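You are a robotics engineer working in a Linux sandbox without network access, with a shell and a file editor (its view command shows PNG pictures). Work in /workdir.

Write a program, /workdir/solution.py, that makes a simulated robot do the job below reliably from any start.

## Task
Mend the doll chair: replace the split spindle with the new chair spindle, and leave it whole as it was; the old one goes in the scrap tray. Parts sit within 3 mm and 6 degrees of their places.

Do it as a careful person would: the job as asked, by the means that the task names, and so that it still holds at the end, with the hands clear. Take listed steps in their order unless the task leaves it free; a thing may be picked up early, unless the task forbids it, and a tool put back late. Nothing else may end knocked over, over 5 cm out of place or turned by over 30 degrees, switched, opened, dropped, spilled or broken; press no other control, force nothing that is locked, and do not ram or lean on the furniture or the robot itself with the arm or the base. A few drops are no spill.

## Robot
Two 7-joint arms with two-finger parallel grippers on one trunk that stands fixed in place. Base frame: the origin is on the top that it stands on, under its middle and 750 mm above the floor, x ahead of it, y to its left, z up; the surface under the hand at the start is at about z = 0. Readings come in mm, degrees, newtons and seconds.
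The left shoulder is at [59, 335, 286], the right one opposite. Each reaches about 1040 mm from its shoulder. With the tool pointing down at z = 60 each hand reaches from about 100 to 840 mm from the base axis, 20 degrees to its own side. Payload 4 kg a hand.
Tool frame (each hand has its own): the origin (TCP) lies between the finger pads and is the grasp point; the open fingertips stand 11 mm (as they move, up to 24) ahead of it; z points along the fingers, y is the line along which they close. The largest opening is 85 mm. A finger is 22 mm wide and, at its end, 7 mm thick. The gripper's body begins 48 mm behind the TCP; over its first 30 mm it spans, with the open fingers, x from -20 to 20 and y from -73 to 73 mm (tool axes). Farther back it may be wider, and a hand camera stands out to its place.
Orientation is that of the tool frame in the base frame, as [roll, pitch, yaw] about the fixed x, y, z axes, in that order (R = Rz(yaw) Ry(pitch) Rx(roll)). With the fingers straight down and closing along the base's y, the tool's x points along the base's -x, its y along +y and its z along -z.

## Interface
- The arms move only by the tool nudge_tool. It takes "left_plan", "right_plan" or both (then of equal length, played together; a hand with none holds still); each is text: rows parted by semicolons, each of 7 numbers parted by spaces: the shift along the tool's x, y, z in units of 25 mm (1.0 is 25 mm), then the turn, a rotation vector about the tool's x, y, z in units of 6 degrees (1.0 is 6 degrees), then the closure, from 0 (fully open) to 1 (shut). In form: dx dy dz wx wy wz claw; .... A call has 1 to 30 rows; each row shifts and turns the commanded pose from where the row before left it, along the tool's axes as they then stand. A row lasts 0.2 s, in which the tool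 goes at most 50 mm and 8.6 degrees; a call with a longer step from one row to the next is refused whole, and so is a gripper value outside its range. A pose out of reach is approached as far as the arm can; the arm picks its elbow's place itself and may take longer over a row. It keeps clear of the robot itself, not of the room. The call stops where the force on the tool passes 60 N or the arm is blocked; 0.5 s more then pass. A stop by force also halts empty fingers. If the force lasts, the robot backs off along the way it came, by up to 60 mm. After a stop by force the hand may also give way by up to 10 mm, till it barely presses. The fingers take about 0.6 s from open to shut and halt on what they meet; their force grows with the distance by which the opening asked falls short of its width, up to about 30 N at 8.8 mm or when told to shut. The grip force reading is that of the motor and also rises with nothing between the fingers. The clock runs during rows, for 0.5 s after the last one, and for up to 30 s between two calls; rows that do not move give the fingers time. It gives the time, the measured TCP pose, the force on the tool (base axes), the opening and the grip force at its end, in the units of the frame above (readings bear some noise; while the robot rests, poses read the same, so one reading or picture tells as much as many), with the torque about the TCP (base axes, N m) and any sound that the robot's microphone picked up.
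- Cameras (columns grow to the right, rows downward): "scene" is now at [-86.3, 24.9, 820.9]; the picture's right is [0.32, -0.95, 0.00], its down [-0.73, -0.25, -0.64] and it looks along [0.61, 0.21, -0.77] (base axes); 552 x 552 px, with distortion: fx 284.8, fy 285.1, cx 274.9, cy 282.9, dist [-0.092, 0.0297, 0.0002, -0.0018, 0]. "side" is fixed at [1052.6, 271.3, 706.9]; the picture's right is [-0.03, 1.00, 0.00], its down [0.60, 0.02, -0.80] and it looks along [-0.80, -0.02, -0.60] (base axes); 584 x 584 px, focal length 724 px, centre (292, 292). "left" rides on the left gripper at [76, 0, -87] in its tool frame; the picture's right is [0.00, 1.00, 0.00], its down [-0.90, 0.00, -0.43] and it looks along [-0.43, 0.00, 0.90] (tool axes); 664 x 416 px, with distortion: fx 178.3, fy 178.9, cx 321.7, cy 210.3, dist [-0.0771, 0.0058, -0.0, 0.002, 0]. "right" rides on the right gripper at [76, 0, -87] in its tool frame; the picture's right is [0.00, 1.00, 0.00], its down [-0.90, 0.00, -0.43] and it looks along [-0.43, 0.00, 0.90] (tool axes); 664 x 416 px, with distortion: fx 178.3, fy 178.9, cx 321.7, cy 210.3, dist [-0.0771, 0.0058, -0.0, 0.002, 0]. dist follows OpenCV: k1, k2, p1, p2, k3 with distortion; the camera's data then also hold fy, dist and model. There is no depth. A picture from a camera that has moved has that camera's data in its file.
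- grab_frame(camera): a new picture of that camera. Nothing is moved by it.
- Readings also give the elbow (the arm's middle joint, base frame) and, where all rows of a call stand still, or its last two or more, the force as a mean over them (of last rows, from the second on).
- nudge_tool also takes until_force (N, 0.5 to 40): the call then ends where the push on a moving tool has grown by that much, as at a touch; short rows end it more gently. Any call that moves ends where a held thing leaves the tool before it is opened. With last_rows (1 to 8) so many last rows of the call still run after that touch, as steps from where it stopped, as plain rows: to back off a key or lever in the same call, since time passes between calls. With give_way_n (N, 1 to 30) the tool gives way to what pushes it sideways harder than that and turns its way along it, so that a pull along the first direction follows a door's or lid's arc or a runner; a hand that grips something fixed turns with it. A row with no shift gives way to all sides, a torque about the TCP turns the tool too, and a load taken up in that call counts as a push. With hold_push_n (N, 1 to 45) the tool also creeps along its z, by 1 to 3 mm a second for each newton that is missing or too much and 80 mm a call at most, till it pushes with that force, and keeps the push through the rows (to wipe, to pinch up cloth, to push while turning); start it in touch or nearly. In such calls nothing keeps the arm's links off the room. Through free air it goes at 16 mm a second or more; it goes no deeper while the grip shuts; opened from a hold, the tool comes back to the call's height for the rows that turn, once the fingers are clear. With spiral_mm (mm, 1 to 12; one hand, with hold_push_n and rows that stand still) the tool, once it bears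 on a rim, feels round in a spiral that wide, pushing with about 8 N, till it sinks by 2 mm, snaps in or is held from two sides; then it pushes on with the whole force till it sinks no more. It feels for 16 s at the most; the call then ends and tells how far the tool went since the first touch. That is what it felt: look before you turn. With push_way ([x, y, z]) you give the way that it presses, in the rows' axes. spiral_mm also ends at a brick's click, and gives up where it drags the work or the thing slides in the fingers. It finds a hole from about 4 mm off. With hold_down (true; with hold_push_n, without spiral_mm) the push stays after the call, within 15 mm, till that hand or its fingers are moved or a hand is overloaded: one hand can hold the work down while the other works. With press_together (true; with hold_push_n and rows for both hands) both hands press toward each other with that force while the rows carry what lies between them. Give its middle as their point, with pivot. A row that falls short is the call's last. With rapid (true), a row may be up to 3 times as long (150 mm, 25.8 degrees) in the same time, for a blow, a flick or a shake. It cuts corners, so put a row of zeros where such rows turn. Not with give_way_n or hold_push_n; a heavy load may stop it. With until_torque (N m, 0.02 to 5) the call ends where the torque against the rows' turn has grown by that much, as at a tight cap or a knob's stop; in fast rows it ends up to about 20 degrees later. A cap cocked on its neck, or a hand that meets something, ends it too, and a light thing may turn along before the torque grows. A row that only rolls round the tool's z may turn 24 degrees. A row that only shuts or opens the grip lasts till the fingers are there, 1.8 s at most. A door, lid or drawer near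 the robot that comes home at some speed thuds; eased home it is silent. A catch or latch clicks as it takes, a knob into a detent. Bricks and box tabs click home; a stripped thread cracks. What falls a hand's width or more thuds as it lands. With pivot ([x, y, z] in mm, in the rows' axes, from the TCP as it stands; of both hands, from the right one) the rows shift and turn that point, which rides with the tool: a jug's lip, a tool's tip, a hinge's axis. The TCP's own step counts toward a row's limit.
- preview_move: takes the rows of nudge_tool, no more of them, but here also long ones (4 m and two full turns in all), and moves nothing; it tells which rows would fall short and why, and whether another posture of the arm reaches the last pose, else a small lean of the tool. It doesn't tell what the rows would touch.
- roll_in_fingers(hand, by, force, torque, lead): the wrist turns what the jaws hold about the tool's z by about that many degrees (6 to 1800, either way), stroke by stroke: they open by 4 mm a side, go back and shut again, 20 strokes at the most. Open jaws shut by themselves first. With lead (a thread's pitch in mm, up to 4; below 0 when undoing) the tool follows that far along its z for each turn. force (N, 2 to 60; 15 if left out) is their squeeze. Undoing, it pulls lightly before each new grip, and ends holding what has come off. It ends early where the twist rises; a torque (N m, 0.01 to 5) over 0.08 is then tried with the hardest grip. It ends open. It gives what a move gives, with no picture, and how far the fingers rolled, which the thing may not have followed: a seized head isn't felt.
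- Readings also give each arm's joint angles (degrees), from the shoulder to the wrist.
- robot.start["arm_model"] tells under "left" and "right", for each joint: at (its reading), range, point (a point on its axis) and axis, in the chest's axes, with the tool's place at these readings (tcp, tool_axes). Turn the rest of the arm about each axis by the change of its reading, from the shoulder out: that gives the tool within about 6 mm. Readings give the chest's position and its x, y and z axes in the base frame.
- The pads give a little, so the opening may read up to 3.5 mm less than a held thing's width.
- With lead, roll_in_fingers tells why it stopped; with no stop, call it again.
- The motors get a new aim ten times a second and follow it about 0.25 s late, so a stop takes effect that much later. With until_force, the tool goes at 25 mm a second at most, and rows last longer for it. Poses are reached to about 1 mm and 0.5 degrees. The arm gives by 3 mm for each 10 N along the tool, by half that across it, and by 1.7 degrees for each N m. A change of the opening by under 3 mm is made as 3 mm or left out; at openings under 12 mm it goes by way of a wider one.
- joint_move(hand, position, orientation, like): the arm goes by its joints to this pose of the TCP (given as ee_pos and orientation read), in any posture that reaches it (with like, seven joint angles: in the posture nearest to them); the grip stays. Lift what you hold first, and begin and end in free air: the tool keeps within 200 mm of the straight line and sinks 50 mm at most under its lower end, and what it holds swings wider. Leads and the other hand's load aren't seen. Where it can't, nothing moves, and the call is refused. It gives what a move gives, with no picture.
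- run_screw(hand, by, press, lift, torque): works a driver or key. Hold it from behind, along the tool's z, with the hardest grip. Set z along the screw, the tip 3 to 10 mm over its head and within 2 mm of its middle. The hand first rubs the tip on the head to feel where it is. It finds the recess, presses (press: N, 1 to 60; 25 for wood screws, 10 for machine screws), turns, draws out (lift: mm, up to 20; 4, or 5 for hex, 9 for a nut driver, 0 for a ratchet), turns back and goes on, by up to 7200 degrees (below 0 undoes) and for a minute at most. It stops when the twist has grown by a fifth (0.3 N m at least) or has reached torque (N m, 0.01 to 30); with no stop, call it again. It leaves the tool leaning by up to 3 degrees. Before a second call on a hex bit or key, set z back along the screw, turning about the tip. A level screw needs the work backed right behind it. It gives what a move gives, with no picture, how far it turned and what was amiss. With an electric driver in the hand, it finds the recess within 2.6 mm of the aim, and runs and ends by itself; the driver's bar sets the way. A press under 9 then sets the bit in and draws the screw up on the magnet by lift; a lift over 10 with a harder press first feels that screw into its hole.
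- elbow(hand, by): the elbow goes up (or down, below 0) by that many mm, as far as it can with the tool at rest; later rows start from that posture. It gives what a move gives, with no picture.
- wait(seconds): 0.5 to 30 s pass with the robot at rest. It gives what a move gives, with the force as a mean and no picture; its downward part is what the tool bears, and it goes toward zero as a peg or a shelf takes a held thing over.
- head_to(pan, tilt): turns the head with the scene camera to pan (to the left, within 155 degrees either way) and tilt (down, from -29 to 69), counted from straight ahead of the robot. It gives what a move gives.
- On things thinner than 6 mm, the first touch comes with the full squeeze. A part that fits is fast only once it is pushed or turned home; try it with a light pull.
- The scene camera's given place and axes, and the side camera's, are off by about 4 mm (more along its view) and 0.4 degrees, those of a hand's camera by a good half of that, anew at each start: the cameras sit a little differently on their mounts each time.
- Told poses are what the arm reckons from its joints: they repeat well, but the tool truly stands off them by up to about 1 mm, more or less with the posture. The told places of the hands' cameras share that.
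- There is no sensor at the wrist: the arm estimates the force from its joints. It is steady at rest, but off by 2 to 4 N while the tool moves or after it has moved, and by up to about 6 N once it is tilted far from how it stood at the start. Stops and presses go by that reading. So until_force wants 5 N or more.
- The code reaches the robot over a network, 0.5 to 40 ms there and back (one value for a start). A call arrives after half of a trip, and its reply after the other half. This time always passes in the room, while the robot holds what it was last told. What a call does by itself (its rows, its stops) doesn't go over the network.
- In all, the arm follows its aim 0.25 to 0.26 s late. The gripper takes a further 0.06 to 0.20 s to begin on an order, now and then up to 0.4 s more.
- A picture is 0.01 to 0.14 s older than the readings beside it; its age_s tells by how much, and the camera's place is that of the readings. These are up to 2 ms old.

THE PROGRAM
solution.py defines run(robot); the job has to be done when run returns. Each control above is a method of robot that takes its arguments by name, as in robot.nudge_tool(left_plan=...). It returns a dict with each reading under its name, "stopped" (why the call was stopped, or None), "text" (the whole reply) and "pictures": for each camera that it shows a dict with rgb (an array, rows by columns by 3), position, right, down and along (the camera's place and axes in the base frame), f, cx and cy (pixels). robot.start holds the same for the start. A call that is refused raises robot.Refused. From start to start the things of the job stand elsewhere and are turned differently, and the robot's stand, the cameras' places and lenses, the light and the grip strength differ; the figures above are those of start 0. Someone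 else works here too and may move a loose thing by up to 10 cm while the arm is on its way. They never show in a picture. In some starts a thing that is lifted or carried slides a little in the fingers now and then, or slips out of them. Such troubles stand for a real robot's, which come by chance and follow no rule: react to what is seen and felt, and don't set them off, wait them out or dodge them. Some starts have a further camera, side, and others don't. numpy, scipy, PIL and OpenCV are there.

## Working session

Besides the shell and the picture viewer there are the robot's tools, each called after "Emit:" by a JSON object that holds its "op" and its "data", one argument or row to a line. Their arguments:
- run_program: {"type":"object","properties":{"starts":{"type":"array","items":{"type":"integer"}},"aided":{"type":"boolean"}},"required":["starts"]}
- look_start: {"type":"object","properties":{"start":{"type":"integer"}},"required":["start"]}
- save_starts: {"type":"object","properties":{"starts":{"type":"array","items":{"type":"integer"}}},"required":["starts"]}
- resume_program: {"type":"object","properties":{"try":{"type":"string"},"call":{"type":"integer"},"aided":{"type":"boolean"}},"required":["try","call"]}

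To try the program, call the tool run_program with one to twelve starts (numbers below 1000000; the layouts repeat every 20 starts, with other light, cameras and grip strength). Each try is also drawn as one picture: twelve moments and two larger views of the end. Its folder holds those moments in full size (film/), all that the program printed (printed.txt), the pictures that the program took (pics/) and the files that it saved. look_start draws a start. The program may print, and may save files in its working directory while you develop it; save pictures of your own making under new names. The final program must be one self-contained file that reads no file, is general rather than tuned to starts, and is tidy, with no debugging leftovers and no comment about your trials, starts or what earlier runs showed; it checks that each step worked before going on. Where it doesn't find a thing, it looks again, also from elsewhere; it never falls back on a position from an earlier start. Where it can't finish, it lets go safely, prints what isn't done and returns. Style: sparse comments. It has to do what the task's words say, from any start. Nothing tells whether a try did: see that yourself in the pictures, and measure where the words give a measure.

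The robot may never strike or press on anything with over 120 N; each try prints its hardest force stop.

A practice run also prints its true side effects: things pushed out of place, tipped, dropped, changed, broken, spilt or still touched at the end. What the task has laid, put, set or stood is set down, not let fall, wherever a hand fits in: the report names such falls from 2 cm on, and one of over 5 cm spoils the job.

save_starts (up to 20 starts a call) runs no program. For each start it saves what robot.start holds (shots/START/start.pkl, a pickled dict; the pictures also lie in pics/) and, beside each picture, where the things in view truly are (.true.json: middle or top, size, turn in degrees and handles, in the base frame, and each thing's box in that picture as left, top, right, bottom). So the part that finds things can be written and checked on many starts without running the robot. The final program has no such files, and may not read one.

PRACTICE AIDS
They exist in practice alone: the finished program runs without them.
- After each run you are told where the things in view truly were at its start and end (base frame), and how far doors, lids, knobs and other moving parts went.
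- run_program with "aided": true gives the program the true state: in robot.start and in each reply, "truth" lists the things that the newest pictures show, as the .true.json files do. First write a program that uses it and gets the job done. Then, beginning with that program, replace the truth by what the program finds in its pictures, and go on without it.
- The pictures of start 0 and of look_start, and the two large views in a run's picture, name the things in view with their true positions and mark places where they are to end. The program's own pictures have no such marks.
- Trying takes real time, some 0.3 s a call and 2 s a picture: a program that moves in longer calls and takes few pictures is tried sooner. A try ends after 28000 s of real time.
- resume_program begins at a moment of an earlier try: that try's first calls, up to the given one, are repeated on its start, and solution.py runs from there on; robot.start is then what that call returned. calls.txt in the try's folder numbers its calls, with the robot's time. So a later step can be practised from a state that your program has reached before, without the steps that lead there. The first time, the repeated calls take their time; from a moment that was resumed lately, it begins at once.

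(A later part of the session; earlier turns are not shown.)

```bash
cd /workdir; cat > tools_dump.py <<'E'
import pickle,json,glob,numpy as np
for i in range(20):
    s=pickle.load(open(f'shots/{i}/start.pkl','rb'))
    T={}
    for f in glob.glob(f'shots/{i}/pics/*.true.json'):
        for t in json.load(open(f))['things']:
            T[(t['name'],tuple(t.get('centre',t.get('top'))))]=t
    print('=====',i,list(s['pictures']),s['left_ee_pos'],s['left_orientation'],s['right_ee_pos'],s['right_orientation'],s['head pan, tilt'],s['chest position'], s['pictures']['scene']['position'], s['pictures']['scene']['f'],s['pictures']['left']['f'], s['pictures']['left']['rgb'].shape)
    for k in sorted(T):
        t=T[k]; print('   ',k,t['size'],t['yaw'],t.get('foot_top_z'))
E
python3 tools_dump.py
```

```text
===== 0 ['scene', 'right', 'left', 'side'] [368.3, 489.3, 382.5] [-180.0, 0.0, 180.0] [376.0, 20.5, 434.6] [179.9, 0.0, 179.9] [18.7, 50.1] [-0.1, 0.1, 285.8] [-86.3  24.9 820.9] 284.8 178.3 (416, 664, 3)
    ('chair scrap', (459.0, 346.0, 5.0)) [75.0, 155.0] 130.0 None
    ('chair spindle', (536.0, 223.0, 154.0)) [14.0, 14.0, 126.0] 54.0 [91.0, 217.0]
    ('chair spindle', (571.0, 433.0, 71.0)) [14.0, 14.0, 126.0] 63.0 [8.0, 134.0]
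    ('chair spindle', (572.0, 271.0, 154.0)) [14.0, 14.0, 126.0] 54.0 [91.0, 217.0]
    ('crest rail', (554.0, 247.0, 218.0)) [156.0, 20.0, 26.0] 54.0 [205.0, 231.0]
    ('doll chair', (594.0, 217.0, 122.0)) [156.0, 140.0, 243.0] 54.0 [0.0, 243.0]
    ('oak gift tray', (213.0, 53.0, 15.0)) [206.0, 272.0, 30.0] 45.0 [0.0, 30.0]
    ('oil bottle', (407.0, -25.0, 45.0)) [35.0, 35.0, 89.0] 45.0 [0.0, 89.0]
    ('scrap tray', (459.0, 346.0, 15.0)) [85.0, 165.0, 30.0] 130.0 [0.0, 30.0]
    ('spindle holder', (571.0, 433.0, 10.0)) [52.0, 52.0, 20.0] 63.0 [0.0, 20.0]
    ('split spindle', (554.0, 247.0, 154.0)) [14.0, 14.0, 126.0] 54.0 [91.0, 217.0]
    ('walnut finial', (518.0, 199.0, 243.0)) [21.0, 21.0, 23.0] 54.0 [231.0, 254.0]
    ('walnut finial', (590.0, 295.0, 243.0)) [21.0, 21.0, 23.0] 54.0 [231.0, 254.0]
    ('wax brush', (353.0, -80.0, 20.0)) [60.0, 28.0, 40.0] 45.0 [0.0, 40.0]
===== 1 ['scene', 'right', 'left', 'side'] [238.9, 290.5, 493.0] [180.0, 0.0, 180.0] [374.4, 37.0, 416.3] [179.8, 0.0, 180.0] [19.3, 42.9] [-0.0, 0.1, 285.8] [-80.9  27.7 830.9] 281.7 178.3 (416, 664, 3)
    ('beeswax tin', (293.0, -140.0, 15.0)) [50.0, 50.0, 30.0] 45.0 [0.0, 30.0]
    ('chair scrap', (430.0, 316.0, 5.0)) [75.0, 155.0] 143.0 None
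    ('chair spindle', (484.0, 507.0, 71.0)) [14.0, 14.0, 126.0] 24.0 [8.0, 134.0]
    ('chair spindle', (535.0, 205.0, 154.0)) [14.0, 14.0, 126.0] 59.0 [91.0, 217.0]
    ('chair spindle', (566.0, 257.0, 154.0)) [14.0, 14.0, 126.0] 59.0 [91.0, 217.0]
    ('crest rail', (550.0, 231.0, 218.0)) [156.0, 20.0, 26.0] 59.0 [205.0, 231.0]
    ('doll chair', (593.0, 205.0, 122.0)) [156.0, 140.0, 243.0] 59.0 [0.0, 243.0]
    ('oak gift tray', (213.0, 53.0, 15.0)) [206.0, 272.0, 30.0] 45.0 [0.0, 30.0]
    ('oil bottle', (407.0, -25.0, 45.0)) [35.0, 35.0, 89.0] 45.0 [0.0, 89.0]
    ('split spindle', (550.0, 231.0, 154.0)) [14.0, 14.0, 126.0] 59.0 [91.0, 217.0]
    ('walnut finial', (519.0, 179.0, 243.0)) [21.0, 21.0, 23.0] 59.0 [231.0, 254.0]
    ('walnut finial', (581.0, 282.0, 243.0)) [21.0, 21.0, 23.0] 59.0 [231.0, 254.0]
    ('wax brush', (353.0, -80.0, 20.0)) [60.0, 28.0, 40.0] 45.0 [0.0, 40.0]
===== 2 ['scene', 'right', 'left', 'side'] [361.4, 405.7, 436.3] [180.0, 0.0, 180.0] [375.5, 30.4, 460.4] [-180.0, 0.0, 179.9] [26.3, 45.6] [-0.0, 0.2, 285.8] [-86.8  36.3 827.1] 283.1 178.3 (416, 664, 3)
    ('chair scrap', (599.0, 245.0, 5.0)) [75.0, 155.0] 19.0 None
    ('chair spindle', (426.0, 486.0, 154.0)) [14.0, 14.0, 126.0] 93.0 [91.0, 217.0]
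    ('chair spindle', (429.0, 426.0, 154.0)) [14.0, 14.0, 126.0] 93.0 [91.0, 217.0]
    ('chair spindle', (587.0, 583.0, 71.0)) [14.0, 14.0, 126.0] 66.0 [8.0, 134.0]
    ('crest rail', (428.0, 456.0, 218.0)) [156.0, 20.0, 26.0] 93.0 [205.0, 231.0]
    ('doll chair', (478.0, 459.0, 122.0)) [156.0, 140.0, 243.0] 93.0 [0.0, 243.0]
    ('oil bottle', (513.0, 10.0, 45.0)) [35.0, 35.0, 89.0] 45.0 [0.0, 89.0]
    ('split spindle', (428.0, 456.0, 154.0)) [14.0, 14.0, 126.0] 93.0 [91.0, 217.0]
    ('walnut finial', (425.0, 516.0, 243.0)) [21.0, 21.0, 23.0] 93.0 [231.0, 254.0]
    ('walnut finial', (431.0, 396.0, 243.0)) [21.0, 21.0, 23.0] 93.0 [231.0, 254.0]
===== 3 ['scene', 'right', 'left', 'side'] [310.9, 445.5, 471.8] [180.0, 0.1, 180.0] [459.8, 2.7, 382.9] [180.0, 0.0, 179.9] [25.0, 48.8] [0.2, 0.0, 285.7] [-88.6  33.3 822.5] 238.1 178.3 (416, 664, 3)
    ('beeswax tin', (293.0, -140.0, 15.0)) [50.0, 50.0, 30.0] 45.0 [0.0, 30.0]
    ('chair scrap', (452.0, 119.0, 5.0)) [75.0, 155.0] -106.0 None
    ('chair spindle', (385.0, 520.0, 71.0)) [14.0, 14.0, 126.0] 60.0 [8.0, 134.0]
    ('chair spindle', (505.0, 382.0, 154.0)) [14.0, 14.0, 126.0] 4.0 [91.0, 217.0]
    ('chair spindle', (564.0, 385.0, 154.0)) [14.0, 14.0, 126.0] 4.0 [91.0, 217.0]
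    ('crest rail', (535.0, 384.0, 218.0)) [156.0, 20.0, 26.0] 4.0 [205.0, 231.0]
    ('doll chair', (538.0, 334.0, 122.0)) [156.0, 140.0, 243.0] 4.0 [0.0, 243.0]
    ('oak gift tray', (213.0, 53.0, 15.0)) [206.0, 272.0, 30.0] 45.0 [0.0, 30.0]
    ('oil bottle', (407.0, -25.0, 45.0)) [35.0, 35.0, 89.0] 45.0 [0.0, 89.0]
    ('scrap tray', (452.0, 119.0, 15.0)) [85.0, 165.0, 30.0] -106.0 [0.0, 30.0]
    ('split spindle', (535.0, 384.0, 154.0)) [14.0, 14.0, 126.0] 4.0 [91.0, 217.0]
    ('walnut finial', (475.0, 380.0, 243.0)) [21.0, 21.0, 23.0] 4.0 [231.0, 254.0]
    ('walnut finial', (594.0, 387.0, 243.0)) [21.0, 21.0, 23.0] 4.0 [231.0, 254.0]
    ('wax brush', (353.0, -80.0, 20.0)) [60.0, 28.0, 40.0] 45.0 [0.0, 40.0]
===== 4 ['scene', 'right', 'left', 'side'] [367.8, 400.2, 451.3] [-180.0, 0.0, 180.0] [454.5, 66.3, 382.9] [179.9, 0.0, 179.8] [22.1, 44.1] [-0.1, -0.1, 285.9] [-83.2  31.2 829.2] 302.4 178.3 (416, 664, 3)
    ('beeswax tin', (399.0, -105.0, 15.0)) [50.0, 50.0, 30.0] 45.0 [0.0, 30.0]
    ('chair scrap', (457.0, 380.0, 5.0)) [75.0, 155.0] 52.0 None
    ('chair spindle', (561.0, 438.0, 71.0)) [14.0, 14.0, 126.0] 6.0 [8.0, 134.0]
    ('chair spindle', (617.0, 293.0, 154.0)) [14.0, 14.0, 126.0] 117.0 [91.0, 217.0]
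    ('chair spindle', (644.0, 239.0, 154.0)) [14.0, 14.0, 126.0] 117.0 [91.0, 217.0]
    ('crest rail', (630.0, 266.0, 218.0)) [156.0, 20.0, 26.0] 117.0 [205.0, 231.0]
    ('doll chair', (675.0, 288.0, 122.0)) [156.0, 140.0, 243.0] 117.0 [0.0, 243.0]
    ('oak gift tray', (319.0, 88.0, 15.0)) [206.0, 272.0, 30.0] 45.0 [0.0, 30.0]
    ('oil bottle', (513.0, 10.0, 45.0)) [35.0, 35.0, 89.0] 45.0 [0.0, 89.0]
    ('split spindle', (630.0, 266.0, 154.0)) [14.0, 14.0, 126.0] 117.0 [91.0, 217.0]
    ('walnut finial', (604.0, 319.0, 243.0)) [21.0, 21.0, 23.0] 117.0 [231.0, 254.0]
    ('walnut finial', (657.0, 212.0, 243.0)) [21.0, 21.0, 23.0] 117.0 [231.0, 254.0]
    ('wax brush', (459.0, -45.0, 20.0)) [60.0, 28.0, 40.0] 45.0 [0.0, 40.0]
===== 5 ['scene', 'right', 'left', 'side'] [270.5, 372.0, 487.7] [180.0, 0.0, 180.0] [371.0, 62.6, 453.2] [179.9, 0.1, 180.0] [28.2, 48.2] [0.0, -0.2, 285.7] [-89.9  37.5 823.6] 252.3 178.3 (416, 664, 3)
    ('chair scrap', (297.0, 372.0, 5.0)) [75.0, 155.0] 29.0 None
    ('chair spindle', (546.0, 420.0, 154.0)) [14.0, 14.0, 126.0] -8.0 [91.0, 217.0]
    ('chair spindle', (605.0, 411.0, 154.0)) [14.0, 14.0, 126.0] -8.0 [91.0, 217.0]
    ('chair spindle', (614.0, 562.0, 71.0)) [14.0, 14.0, 126.0] 14.0 [8.0, 134.0]
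    ('crest rail', (575.0, 416.0, 218.0)) [156.0, 20.0, 26.0] -8.0 [205.0, 231.0]
    ('doll chair', (568.0, 366.0, 122.0)) [156.0, 140.0, 243.0] -8.0 [0.0, 243.0]
    ('oak gift tray', (284.0, 124.0, 15.0)) [206.0, 272.0, 30.0] 45.0 [0.0, 30.0]
    ('oil bottle', (478.0, 45.0, 45.0)) [35.0, 35.0, 89.0] 45.0 [0.0, 89.0]
    ('split spindle', (575.0, 416.0, 154.0)) [14.0, 14.0, 126.0] -8.0 [91.0, 217.0]
    ('walnut finial', (516.0, 424.0, 243.0)) [21.0, 21.0, 23.0] -8.0 [231.0, 254.0]
    ('walnut finial', (635.0, 407.0, 243.0)) [21.0, 21.0, 23.0] -8.0 [231.0, 254.0]
    ('wax brush', (424.0, -9.0, 20.0)) [60.0, 28.0, 40.0] 45.0 [0.0, 40.0]
===== 6 ['scene', 'right', 'left', 'side'] [320.1, 439.0, 474.1] [-179.9, 0.0, -179.9] [373.2, 48.2, 410.9] [179.9, -0.1, 179.9] [23.6, 50.5] [-0.0, -0.0, 285.8] [-89.1  31.  820.3] 314.2 178.3 (416, 664, 3)
    ('beeswax tin', (293.0, -140.0, 15.0)) [50.0, 50.0, 30.0] 45.0 [0.0, 30.0]
    ('chair scrap', (265.0, 315.0, 5.0)) [75.0, 155.0] 48.0 None
    ('chair spindle', (394.0, 502.0, 71.0)) [14.0, 14.0, 126.0] 61.0 [8.0, 134.0]
    ('chair spindle', (500.0, 251.0, 154.0)) [14.0, 14.0, 126.0] 95.0 [91.0, 217.0]
    ('chair spindle', (506.0, 191.0, 154.0)) [14.0, 14.0, 126.0] 95.0 [91.0, 217.0]
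    ('crest rail', (503.0, 221.0, 218.0)) [156.0, 20.0, 26.0] 95.0 [205.0, 231.0]
    ('doll chair', (552.0, 226.0, 122.0)) [156.0, 140.0, 243.0] 95.0 [0.0, 243.0]
    ('oak gift tray', (213.0, 53.0, 15.0)) [206.0, 272.0, 30.0] 45.0 [0.0, 30.0]
    ('oil bottle', (407.0, -25.0, 45.0)) [35.0, 35.0, 89.0] 45.0 [0.0, 89.0]
    ('split spindle', (503.0, 221.0, 154.0)) [14.0, 14.0, 126.0] 95.0 [91.0, 217.0]
    ('walnut finial', (497.0, 281.0, 243.0)) [21.0, 21.0, 23.0] 95.0 [231.0, 254.0]
    ('walnut finial', (508.0, 161.0, 243.0)) [21.0, 21.0, 23.0] 95.0 [231.0, 254.0]
    ('wax brush', (353.0, -80.0, 20.0)) [60.0, 28.0, 40.0] 45.0 [0.0, 40.0]
===== 7 ['scene', 'right', 'left', 'side'] [244.0, 286.2, 478.8] [-179.9, 0.0, 180.0] [376.1, 13.2, 467.0] [-180.0, 0.0, -180.0] [29.8, 44.7] [0.2, -0.1, 285.9] [-88.5  41.  828.5] 249.6 178.3 (416, 664, 3)
    ('chair scrap', (496.0, 283.0, 5.0)) [75.0, 155.0] 15.0 None
    ('chair spindle', (518.0, 568.0, 71.0)) [14.0, 14.0, 126.0] 80.0 [8.0, 134.0]
    ('chair spindle', (601.0, 405.0, 154.0)) [14.0, 14.0, 126.0] 43.0 [91.0, 217.0]
    ('chair spindle', (645.0, 447.0, 154.0)) [14.0, 14.0, 126.0] 43.0 [91.0, 217.0]
    ('crest rail', (623.0, 426.0, 218.0)) [156.0, 20.0, 26.0] 43.0 [205.0, 231.0]
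    ('doll chair', (657.0, 390.0, 122.0)) [156.0, 140.0, 243.0] 43.0 [0.0, 243.0]
    ('split spindle', (623.0, 426.0, 154.0)) [14.0, 14.0, 126.0] 43.0 [91.0, 217.0]
    ('walnut finial', (579.0, 385.0, 243.0)) [21.0, 21.0, 23.0] 43.0 [231.0, 254.0]
    ('walnut finial', (667.0, 467.0, 243.0)) [21.0, 21.0, 23.0] 43.0 [231.0, 254.0]
===== 8 ['scene', 'right', 'left', 'side'] [247.9, 283.5, 504.6] [-180.0, 0.0, 180.0] [459.5, 22.4, 382.5] [-179.9, 0.0, -180.0] [31.3, 53.1] [0.1, 0.1, 285.8] [-96.1  38.9 816.8] 289.0 178.3 (416, 664, 3)
    ('beeswax tin', (363.0, -140.0, 15.0)) [50.0, 50.0, 30.0] 45.0 [0.0, 30.0]
    ('chair scrap', (572.0, 130.0, 5.0)) [75.0, 155.0] 89.0 None
    ('chair spindle', (443.0, 382.0, 154.0)) [14.0, 14.0, 126.0] 58.0 [91.0, 217.0]
    ('chair spindle', (474.0, 433.0, 154.0)) [14.0, 14.0, 126.0] 58.0 [91.0, 217.0]
    ('chair spindle', (623.0, 484.0, 71.0)) [14.0, 14.0, 126.0] 18.0 [8.0, 134.0]
    ('crest rail', (459.0, 408.0, 218.0)) [156.0, 20.0, 26.0] 58.0 [205.0, 231.0]
    ('doll chair', (501.0, 381.0, 122.0)) [156.0, 140.0, 243.0] 58.0 [0.0, 243.0]
    ('oak gift tray', (284.0, 53.0, 15.0)) [206.0, 272.0, 30.0] 45.0 [0.0, 30.0]
    ('oil bottle', (478.0, -25.0, 45.0)) [35.0, 35.0, 89.0] 45.0 [0.0, 89.0]
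    ('scrap tray', (572.0, 130.0, 15.0)) [85.0, 165.0, 30.0] 89.0 [0.0, 30.0]
    ('split spindle', (459.0, 408.0, 154.0)) [14.0, 14.0, 126.0] 58.0 [91.0, 217.0]
    ('walnut finial', (427.0, 357.0, 243.0)) [21.0, 21.0, 23.0] 58.0 [231.0, 254.0]
    ('walnut finial', (490.0, 459.0, 243.0)) [21.0, 21.0, 23.0] 58.0 [231.0, 254.0]
    ('wax brush', (424.0, -80.0, 20.0)) [60.0, 28.0, 40.0] 45.0 [0.0, 40.0]
===== 9 ['scene', 'right', 'left', 'side'] [266.7, 374.3, 497.0] [-179.9, 0.0, 180.0] [375.1, 23.9, 403.3] [180.0, 0.1, 180.0] [21.1, 50.5] [-0.1, 0.2, 285.8] [-87.9  27.8 820.2] 296.0 178.3 (416, 664, 3)
    ('beeswax tin', (293.0, -140.0, 15.0)) [50.0, 50.0, 30.0] 45.0 [0.0, 30.0]
    ('chair scrap', (366.0, 333.0, 5.0)) [75.0, 155.0] -8.0 None
    ('chair spindle', (470.0, 185.0, 154.0)) [14.0, 14.0, 126.0] 28.0 [91.0, 217.0]
    ('chair spindle', (515.0, 456.0, 71.0)) [14.0, 14.0, 126.0] 61.0 [8.0, 134.0]
    ('chair spindle', (523.0, 213.0, 154.0)) [14.0, 14.0, 126.0] 28.0 [91.0, 217.0]
    ('crest rail', (497.0, 199.0, 218.0)) [156.0, 20.0, 26.0] 28.0 [205.0, 231.0]
    ('doll chair', (520.0, 155.0, 122.0)) [156.0, 140.0, 243.0] 28.0 [0.0, 243.0]
    ('oak gift tray', (213.0, 53.0, 15.0)) [206.0, 272.0, 30.0] 45.0 [0.0, 30.0]
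    ('oil bottle', (407.0, -25.0, 45.0)) [35.0, 35.0, 89.0] 45.0 [0.0, 89.0]
    ('split spindle', (497.0, 199.0, 154.0)) [14.0, 14.0, 126.0] 28.0 [91.0, 217.0]
    ('walnut finial', (444.0, 171.0, 243.0)) [21.0, 21.0, 23.0] 28.0 [231.0, 254.0]
    ('walnut finial', (550.0, 227.0, 243.0)) [21.0, 21.0, 23.0] 28.0 [231.0, 254.0]
    ('wax brush', (353.0, -80.0, 20.0)) [60.0, 28.0, 40.0] 45.0 [0.0, 40.0]
===== 10 ['scene', 'right', 'left', 'side'] [403.6, 450.2, 420.9] [-180.0, 0.0, 179.9] [371.5, 58.9, 449.1] [179.9, 0.0, -180.0] [38.8, 42.2] [0.2, 0.0, 285.8] [-94.3  52.9 832.1] 302.1 178.3 (416, 664, 3)
    ('chair scrap', (392.0, 326.0, 5.0)) [75.0, 155.0] 45.0 None
    ('chair spindle', (512.0, 576.0, 71.0)) [14.0, 14.0, 126.0] 44.0 [8.0, 134.0]
    ('chair spindle', (519.0, 414.0, 154.0)) [14.0, 14.0, 126.0] 72.0 [91.0, 217.0]
    ('chair spindle', (537.0, 471.0, 154.0)) [14.0, 14.0, 126.0] 72.0 [91.0, 217.0]
    ('crest rail', (528.0, 442.0, 218.0)) [156.0, 20.0, 26.0] 72.0 [205.0, 231.0]
    ('doll chair', (576.0, 427.0, 122.0)) [156.0, 140.0, 243.0] 72.0 [0.0, 243.0]
    ('oak gift tray', (354.0, 124.0, 15.0)) [206.0, 272.0, 30.0] 45.0 [0.0, 30.0]
    ('oil bottle', (549.0, 45.0, 45.0)) [35.0, 35.0, 89.0] 45.0 [0.0, 89.0]
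    ('scrap tray', (392.0, 326.0, 15.0)) [85.0, 165.0, 30.0] 45.0 [0.0, 30.0]
    ('spindle holder', (512.0, 576.0, 10.0)) [52.0, 52.0, 20.0] 44.0 [0.0, 20.0]
    ('split spindle', (528.0, 442.0, 154.0)) [14.0, 14.0, 126.0] 72.0 [91.0, 217.0]
    ('walnut finial', (510.0, 385.0, 243.0)) [21.0, 21.0, 23.0] 72.0 [231.0, 254.0]
    ('walnut finial', (547.0, 500.0, 243.0)) [21.0, 21.0, 23.0] 72.0 [231.0, 254.0]
===== 11 ['scene', 'right', 'left', 'side'] [401.1, 482.2, 416.6] [179.9, 0.1, 179.9] [459.7, -2.2, 382.5] [-180.0, 0.0, 180.0] [33.0, 55.8] [-0.0, -0.0, 285.9] [-99.7  39.3 813.4] 273.0 178.3 (416, 664, 3)
    ('beeswax tin', (363.0, -140.0, 15.0)) [50.0, 50.0, 30.0] 45.0 [0.0, 30.0]
    ('chair scrap', (355.0, 398.0, 5.0)) [75.0, 155.0] 47.0 None
    ('chair spindle', (578.0, 290.0, 154.0)) [14.0, 14.0, 126.0] -7.0 [91.0, 217.0]
    ('chair spindle', (637.0, 282.0, 154.0)) [14.0, 14.0, 126.0] -7.0 [91.0, 217.0]
    ('chair spindle', (664.0, 427.0, 71.0)) [14.0, 14.0, 126.0] 37.0 [8.0, 134.0]
    ('crest rail', (607.0, 286.0, 218.0)) [156.0, 20.0, 26.0] -7.0 [205.0, 231.0]
    ('doll chair', (601.0, 236.0, 122.0)) [156.0, 140.0, 243.0] -7.0 [0.0, 243.0]
    ('oak gift tray', (284.0, 53.0, 15.0)) [206.0, 272.0, 30.0] 45.0 [0.0, 30.0]
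    ('oil bottle', (478.0, -25.0, 45.0)) [35.0, 35.0, 89.0] 45.0 [0.0, 89.0]
    ('scrap tray', (355.0, 398.0, 15.0)) [85.0, 165.0, 30.0] 47.0 [0.0, 30.0]
    ('split spindle', (607.0, 286.0, 154.0)) [14.0, 14.0, 126.0] -7.0 [91.0, 217.0]
    ('walnut finial', (548.0, 294.0, 243.0)) [21.0, 21.0, 23.0] -7.0 [231.0, 254.0]
    ('walnut finial', (667.0, 278.0, 243.0)) [21.0, 21.0, 23.0] -7.0 [231.0, 254.0]
    ('wax brush', (424.0, -80.0, 20.0)) [60.0, 28.0, 40.0] 45.0 [0.0, 40.0]
===== 12 ['scene', 'right', 'left', 'side'] [315.2, 442.5, 478.2] [-180.0, 0.0, -180.0] [456.4, 56.2, 409.9] [180.0, 0.0, 180.0] [44.1, 46.9] [-0.1, 0.1, 285.9] [-102.1   56.1  825.3] 301.3 178.3 (416, 664, 3)
    ('beeswax tin', (406.0, 8.0, 15.0)) [50.0, 50.0, 30.0] 90.0 [0.0, 30.0]
    ('chair scrap', (335.0, 338.0, 5.0)) [75.0, 155.0] 84.0 None
    ('chair spindle', (25.0, 547.0, 71.0)) [14.0, 14.0, 126.0] 72.0 [8.0, 134.0]
    ('chair spindle', (222.0, 539.0, 154.0)) [14.0, 14.0, 126.0] 65.0 [91.0, 217.0]
    ('chair spindle', (248.0, 593.0, 154.0)) [14.0, 14.0, 126.0] 65.0 [91.0, 217.0]
    ('crest rail', (235.0, 566.0, 218.0)) [156.0, 20.0, 26.0] 65.0 [205.0, 231.0]
    ('doll chair', (280.0, 545.0, 122.0)) [156.0, 140.0, 243.0] 65.0 [0.0, 243.0]
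    ('oil bottle', (406.0, 170.0, 45.0)) [35.0, 35.0, 89.0] 90.0 [0.0, 89.0]
    ('split spindle', (235.0, 566.0, 154.0)) [14.0, 14.0, 126.0] 65.0 [91.0, 217.0]
    ('walnut finial', (209.0, 512.0, 243.0)) [21.0, 21.0, 23.0] 65.0 [231.0, 254.0]
    ('walnut finial', (260.0, 620.0, 243.0)) [21.0, 21.0, 23.0] 65.0 [231.0, 254.0]
    ('wax brush', (406.0, 93.0, 20.0)) [60.0, 28.0, 40.0] 90.0 [0.0, 40.0]
===== 13 ['scene', 'right', 'left', 'side'] [291.1, 356.1, 469.9] [-179.9, 0.0, -180.0] [375.3, 25.3, 381.9] [-179.9, 0.0, 180.0] [21.5, 48.1] [0.0, 0.1, 285.8] [-86.   29.2 823.7] 243.6 178.3 (416, 664, 3)
    ('beeswax tin', (328.0, -175.0, 15.0)) [50.0, 50.0, 30.0] 45.0 [0.0, 30.0]
    ('chair scrap', (437.0, 181.0, 5.0)) [75.0, 155.0] 81.0 None
    ('chair spindle', (468.0, 449.0, 71.0)) [14.0, 14.0, 126.0] 54.0 [8.0, 134.0]
    ('chair spindle', (554.0, 290.0, 154.0)) [14.0, 14.0, 126.0] 54.0 [91.0, 217.0]
    ('chair spindle', (589.0, 338.0, 154.0)) [14.0, 14.0, 126.0] 54.0 [91.0, 217.0]
    ('crest rail', (572.0, 314.0, 218.0)) [156.0, 20.0, 26.0] 54.0 [205.0, 231.0]
    ('doll chair', (612.0, 284.0, 122.0)) [156.0, 140.0, 243.0] 54.0 [0.0, 243.0]
    ('oak gift tray', (248.0, 18.0, 15.0)) [206.0, 272.0, 30.0] 45.0 [0.0, 30.0]
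    ('oil bottle', (443.0, -61.0, 45.0)) [35.0, 35.0, 89.0] 45.0 [0.0, 89.0]
    ('scrap tray', (437.0, 181.0, 15.0)) [85.0, 165.0, 30.0] 81.0 [0.0, 30.0]
    ('split spindle', (572.0, 314.0, 154.0)) [14.0, 14.0, 126.0] 54.0 [91.0, 217.0]
    ('walnut finial', (536.0, 266.0, 243.0)) [21.0, 21.0, 23.0] 54.0 [231.0, 254.0]
    ('walnut finial', (607.0, 362.0, 243.0)) [21.0, 21.0, 23.0] 54.0 [231.0, 254.0]
    ('wax brush', (388.0, -115.0, 20.0)) [60.0, 28.0, 40.0] 45.0 [0.0, 40.0]
===== 14 ['scene', 'right', 'left', 'side'] [302.7, 451.2, 439.5] [180.0, 0.0, 180.0] [459.4, 6.4, 382.3] [-179.9, 0.0, 179.9] [15.8, 52.1] [0.1, 0.2, 285.8] [-87.   20.6 818.2] 253.7 178.3 (416, 664, 3)
    ('beeswax tin', (293.0, -140.0, 15.0)) [50.0, 50.0, 30.0] 45.0 [0.0, 30.0]
    ('chair scrap', (394.0, 207.0, 5.0)) [75.0, 155.0] -145.0 None
    ('chair spindle', (407.0, 402.0, 71.0)) [14.0, 14.0, 126.0] 17.0 [8.0, 134.0]
    ('chair spindle', (576.0, 322.0, 154.0)) [14.0, 14.0, 126.0] -12.0 [91.0, 217.0]
    ('chair spindle', (634.0, 310.0, 154.0)) [14.0, 14.0, 126.0] -12.0 [91.0, 217.0]
    ('crest rail', (605.0, 316.0, 218.0)) [156.0, 20.0, 26.0] -12.0 [205.0, 231.0]
    ('doll chair', (595.0, 267.0, 122.0)) [156.0, 140.0, 243.0] -12.0 [0.0, 243.0]
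    ('oak gift tray', (213.0, 53.0, 15.0)) [206.0, 272.0, 30.0] 45.0 [0.0, 30.0]
    ('oil bottle', (407.0, -25.0, 45.0)) [35.0, 35.0, 89.0] 45.0 [0.0, 89.0]
    ('scrap tray', (394.0, 207.0, 15.0)) [85.0, 165.0, 30.0] -145.0 [0.0, 30.0]
    ('spindle holder', (407.0, 402.0, 10.0)) [52.0, 52.0, 20.0] 17.0 [0.0, 20.0]
    ('split spindle', (605.0, 316.0, 154.0)) [14.0, 14.0, 126.0] -12.0 [91.0, 217.0]
    ('walnut finial', (546.0, 329.0, 243.0)) [21.0, 21.0, 23.0] -12.0 [231.0, 254.0]
    ('walnut finial', (664.0, 304.0, 243.0)) [21.0, 21.0, 23.0] -12.0 [231.0, 254.0]
    ('wax brush', (353.0, -80.0, 20.0)) [60.0, 28.0, 40.0] 45.0 [0.0, 40.0]
===== 15 ['scene', 'right', 'left', 'side'] [330.2, 431.4, 474.8] [180.0, 0.0, -180.0] [369.5, 70.3, 382.5] [180.0, 0.0, 180.0] [27.7, 47.3] [0.0, -0.1, 285.8] [-88.9  37.4 824.7] 287.2 178.3 (416, 664, 3)
    ('beeswax tin', (363.0, -140.0, 15.0)) [50.0, 50.0, 30.0] 45.0 [0.0, 30.0]
    ('chair scrap', (349.0, 425.0, 5.0)) [75.0, 155.0] 20.0 None
    ('chair spindle', (524.0, 332.0, 154.0)) [14.0, 14.0, 126.0] 6.0 [91.0, 217.0]
    ('chair spindle', (554.0, 505.0, 71.0)) [14.0, 14.0, 126.0] 44.0 [8.0, 134.0]
    ('chair spindle', (584.0, 339.0, 154.0)) [14.0, 14.0, 126.0] 6.0 [91.0, 217.0]
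    ('crest rail', (554.0, 335.0, 218.0)) [156.0, 20.0, 26.0] 6.0 [205.0, 231.0]
    ('doll chair', (559.0, 286.0, 122.0)) [156.0, 140.0, 243.0] 6.0 [0.0, 243.0]
    ('oak gift tray', (284.0, 53.0, 15.0)) [206.0, 272.0, 30.0] 45.0 [0.0, 30.0]
    ('oil bottle', (478.0, -25.0, 45.0)) [35.0, 35.0, 89.0] 45.0 [0.0, 89.0]
    ('split spindle', (554.0, 335.0, 154.0)) [14.0, 14.0, 126.0] 6.0 [91.0, 217.0]
    ('walnut finial', (494.0, 329.0, 243.0)) [21.0, 21.0, 23.0] 6.0 [231.0, 254.0]
    ('walnut finial', (614.0, 342.0, 243.0)) [21.0, 21.0, 23.0] 6.0 [231.0, 254.0]
    ('wax brush', (424.0, -80.0, 20.0)) [60.0, 28.0, 40.0] 45.0 [0.0, 40.0]
===== 16 ['scene', 'right', 'left', 'side'] [285.1, 360.6, 471.0] [179.9, 0.1, -179.6] [368.7, 73.8, 382.5] [180.0, 0.0, 180.0] [23.5, 46.6] [-0.2, 0.1, 285.7] [-85.9  32.3 825.6] 247.8 178.3 (416, 664, 3)
    ('beeswax tin', (293.0, -140.0, 15.0)) [50.0, 50.0, 30.0] 45.0 [0.0, 30.0]
    ('chair scrap', (471.0, 127.0, 5.0)) [75.0, 155.0] -146.0 None
    ('chair spindle', (391.0, 439.0, 71.0)) [14.0, 14.0, 126.0] 40.0 [8.0, 134.0]
    ('chair spindle', (568.0, 356.0, 154.0)) [14.0, 14.0, 126.0] 1.0 [91.0, 217.0]
    ('chair spindle', (628.0, 357.0, 154.0)) [14.0, 14.0, 126.0] 1.0 [91.0, 217.0]
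    ('crest rail', (598.0, 357.0, 218.0)) [156.0, 20.0, 26.0] 1.0 [205.0, 231.0]
    ('doll chair', (599.0, 307.0, 122.0)) [156.0, 140.0, 243.0] 1.0 [0.0, 243.0]
    ('oak gift tray', (213.0, 53.0, 15.0)) [206.0, 272.0, 30.0] 45.0 [0.0, 30.0]
    ('oil bottle', (407.0, -25.0, 45.0)) [35.0, 35.0, 89.0] 45.0 [0.0, 89.0]
    ('scrap tray', (471.0, 127.0, 15.0)) [85.0, 165.0, 30.0] -146.0 [0.0, 30.0]
    ('split spindle', (598.0, 357.0, 154.0)) [14.0, 14.0, 126.0] 1.0 [91.0, 217.0]
    ('walnut finial', (538.0, 355.0, 243.0)) [21.0, 21.0, 23.0] 1.0 [231.0, 254.0]
    ('walnut finial', (658.0, 358.0, 243.0)) [21.0, 21.0, 23.0] 1.0 [231.0, 254.0]
    ('wax brush', (353.0, -80.0, 20.0)) [60.0, 28.0, 40.0] 45.0 [0.0, 40.0]
===== 17 ['scene', 'right', 'left', 'side'] [240.8, 289.0, 506.4] [180.0, 0.0, -180.0] [375.2, 25.8, 419.9] [180.0, 0.0, -180.0] [36.1, 57.9] [-0.1, 0.0, 285.8] [-103.6   41.   810.8] 230.3 178.3 (416, 664, 3)
    ('beeswax tin', (363.0, -140.0, 15.0)) [50.0, 50.0, 30.0] 45.0 [0.0, 30.0]
    ('chair scrap', (355.0, 406.0, 5.0)) [75.0, 155.0] 23.0 None
    ('chair spindle', (485.0, 322.0, 154.0)) [14.0, 14.0, 126.0] 54.0 [91.0, 217.0]
    ('chair spindle', (517.0, 492.0, 71.0)) [14.0, 14.0, 126.0] 69.0 [8.0, 134.0]
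    ('chair spindle', (520.0, 371.0, 154.0)) [14.0, 14.0, 126.0] 54.0 [91.0, 217.0]
    ('crest rail', (503.0, 347.0, 218.0)) [156.0, 20.0, 26.0] 54.0 [205.0, 231.0]
    ('doll chair', (544.0, 318.0, 122.0)) [156.0, 140.0, 243.0] 54.0 [0.0, 243.0]
    ('oak gift tray', (284.0, 53.0, 15.0)) [206.0, 272.0, 30.0] 45.0 [0.0, 30.0]
    ('oil bottle', (478.0, -25.0, 45.0)) [35.0, 35.0, 89.0] 45.0 [0.0, 89.0]
    ('split spindle', (503.0, 347.0, 154.0)) [14.0, 14.0, 126.0] 54.0 [91.0, 217.0]
    ('walnut finial', (468.0, 298.0, 243.0)) [21.0, 21.0, 23.0] 54.0 [231.0, 254.0]
    ('walnut finial', (538.0, 395.0, 243.0)) [21.0, 21.0, 23.0] 54.0 [231.0, 254.0]
    ('wax brush', (424.0, -80.0, 20.0)) [60.0, 28.0, 40.0] 45.0 [0.0, 40.0]
===== 18 ['scene', 'right', 'left', 'side'] [336.2, 513.2, 439.5] [180.0, 0.0, 180.0] [373.1, 48.4, 449.4] [-180.0, 0.0, 180.0] [30.0, 48.1] [-0.1, -0.0, 285.7] [-91.   39.7 823.6] 297.1 178.3 (416, 664, 3)
    ('chair scrap', (471.0, 111.0, 5.0)) [75.0, 155.0] 156.0 None
    ('chair spindle', (374.0, 510.0, 71.0)) [14.0, 14.0, 126.0] 48.0 [8.0, 134.0]
    ('chair spindle', (564.0, 327.0, 154.0)) [14.0, 14.0, 126.0] 30.0 [91.0, 217.0]
    ('chair spindle', (616.0, 357.0, 154.0)) [14.0, 14.0, 126.0] 30.0 [91.0, 217.0]
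    ('crest rail', (590.0, 342.0, 218.0)) [156.0, 20.0, 26.0] 30.0 [205.0, 231.0]
    ('doll chair', (615.0, 299.0, 122.0)) [156.0, 140.0, 243.0] 30.0 [0.0, 243.0]
    ('oil bottle', (407.0, -25.0, 45.0)) [35.0, 35.0, 89.0] 45.0 [0.0, 89.0]
    ('spindle holder', (374.0, 510.0, 10.0)) [52.0, 52.0, 20.0] 48.0 [0.0, 20.0]
    ('split spindle', (590.0, 342.0, 154.0)) [14.0, 14.0, 126.0] 30.0 [91.0, 217.0]
    ('walnut finial', (538.0, 312.0, 243.0)) [21.0, 21.0, 23.0] 30.0 [231.0, 254.0]
    ('walnut finial', (642.0, 372.0, 243.0)) [21.0, 21.0, 23.0] 30.0 [231.0, 254.0]
    ('wax brush', (353.0, -80.0, 20.0)) [60.0, 28.0, 40.0] 45.0 [0.0, 40.0]
===== 19 ['scene', 'right', 'left', 'side'] [348.9, 532.9, 406.4] [-180.0, 0.0, 180.0] [376.6, 19.2, 449.7] [179.9, 0.0, 179.9] [25.7, 48.9] [-0.1, 0.0, 285.8] [-88.9  34.1 822.5] 272.1 178.3 (416, 664, 3)
    ('chair scrap', (304.0, 383.0, 5.0)) [75.0, 155.0] 54.0 None
    ('chair spindle', (460.0, 444.0, 71.0)) [14.0, 14.0, 126.0] 67.0 [8.0, 134.0]
    ('chair spindle', (498.0, 304.0, 154.0)) [14.0, 14.0, 126.0] 9.0 [91.0, 217.0]
    ('chair spindle', (558.0, 313.0, 154.0)) [14.0, 14.0, 126.0] 9.0 [91.0, 217.0]
    ('crest rail', (528.0, 309.0, 218.0)) [156.0, 20.0, 26.0] 9.0 [205.0, 231.0]
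    ('doll chair', (536.0, 259.0, 122.0)) [156.0, 140.0, 243.0] 9.0 [0.0, 243.0]
    ('oil bottle', (407.0, -25.0, 45.0)) [35.0, 35.0, 89.0] 45.0 [0.0, 89.0]
    ('scrap tray', (304.0, 383.0, 15.0)) [85.0, 165.0, 30.0] 54.0 [0.0, 30.0]
    ('spindle holder', (460.0, 444.0, 10.0)) [52.0, 52.0, 20.0] 67.0 [0.0, 20.0]
    ('split spindle', (528.0, 309.0, 154.0)) [14.0, 14.0, 126.0] 9.0 [91.0, 217.0]
    ('walnut finial', (469.0, 299.0, 243.0)) [21.0, 21.0, 23.0] 9.0 [231.0, 254.0]
    ('walnut finial', (587.0, 318.0, 243.0)) [21.0, 21.0, 23.0] 9.0 [231.0, 254.0]
    ('wax brush', (353.0, -80.0, 20.0)) [60.0, 28.0, 40.0] 45.0 [0.0, 40.0]
```

```bash
cd /workdir; python3 -c "
import pickle,numpy as np
from PIL import Image
for part in range(2):
  ims=[]
  for i in range(part*10,part*10+10):
    s=pickle.load(open(f'shots/{i}/start.pkl','rb'))
    ims.append(np.array(Image.fromarray(s['pictures']['scene']['rgb']).resize((480,480))))
  ims+= [ims[0]*0]*2
  Image.fromarray(np.vstack([np.hstack(ims[j*4:j*4+4]) for j in range(3)])).save(f'pics/scenes{part}.png')
s=pickle.load(open(f'shots/0/start.pkl','rb'))
Image.fromarray(s['pictures']['side']['rgb'][300:,120:520]).resize((1600,1136),Image.BICUBIC).save('pics/z.png')
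"
```

```text
(no output)
```

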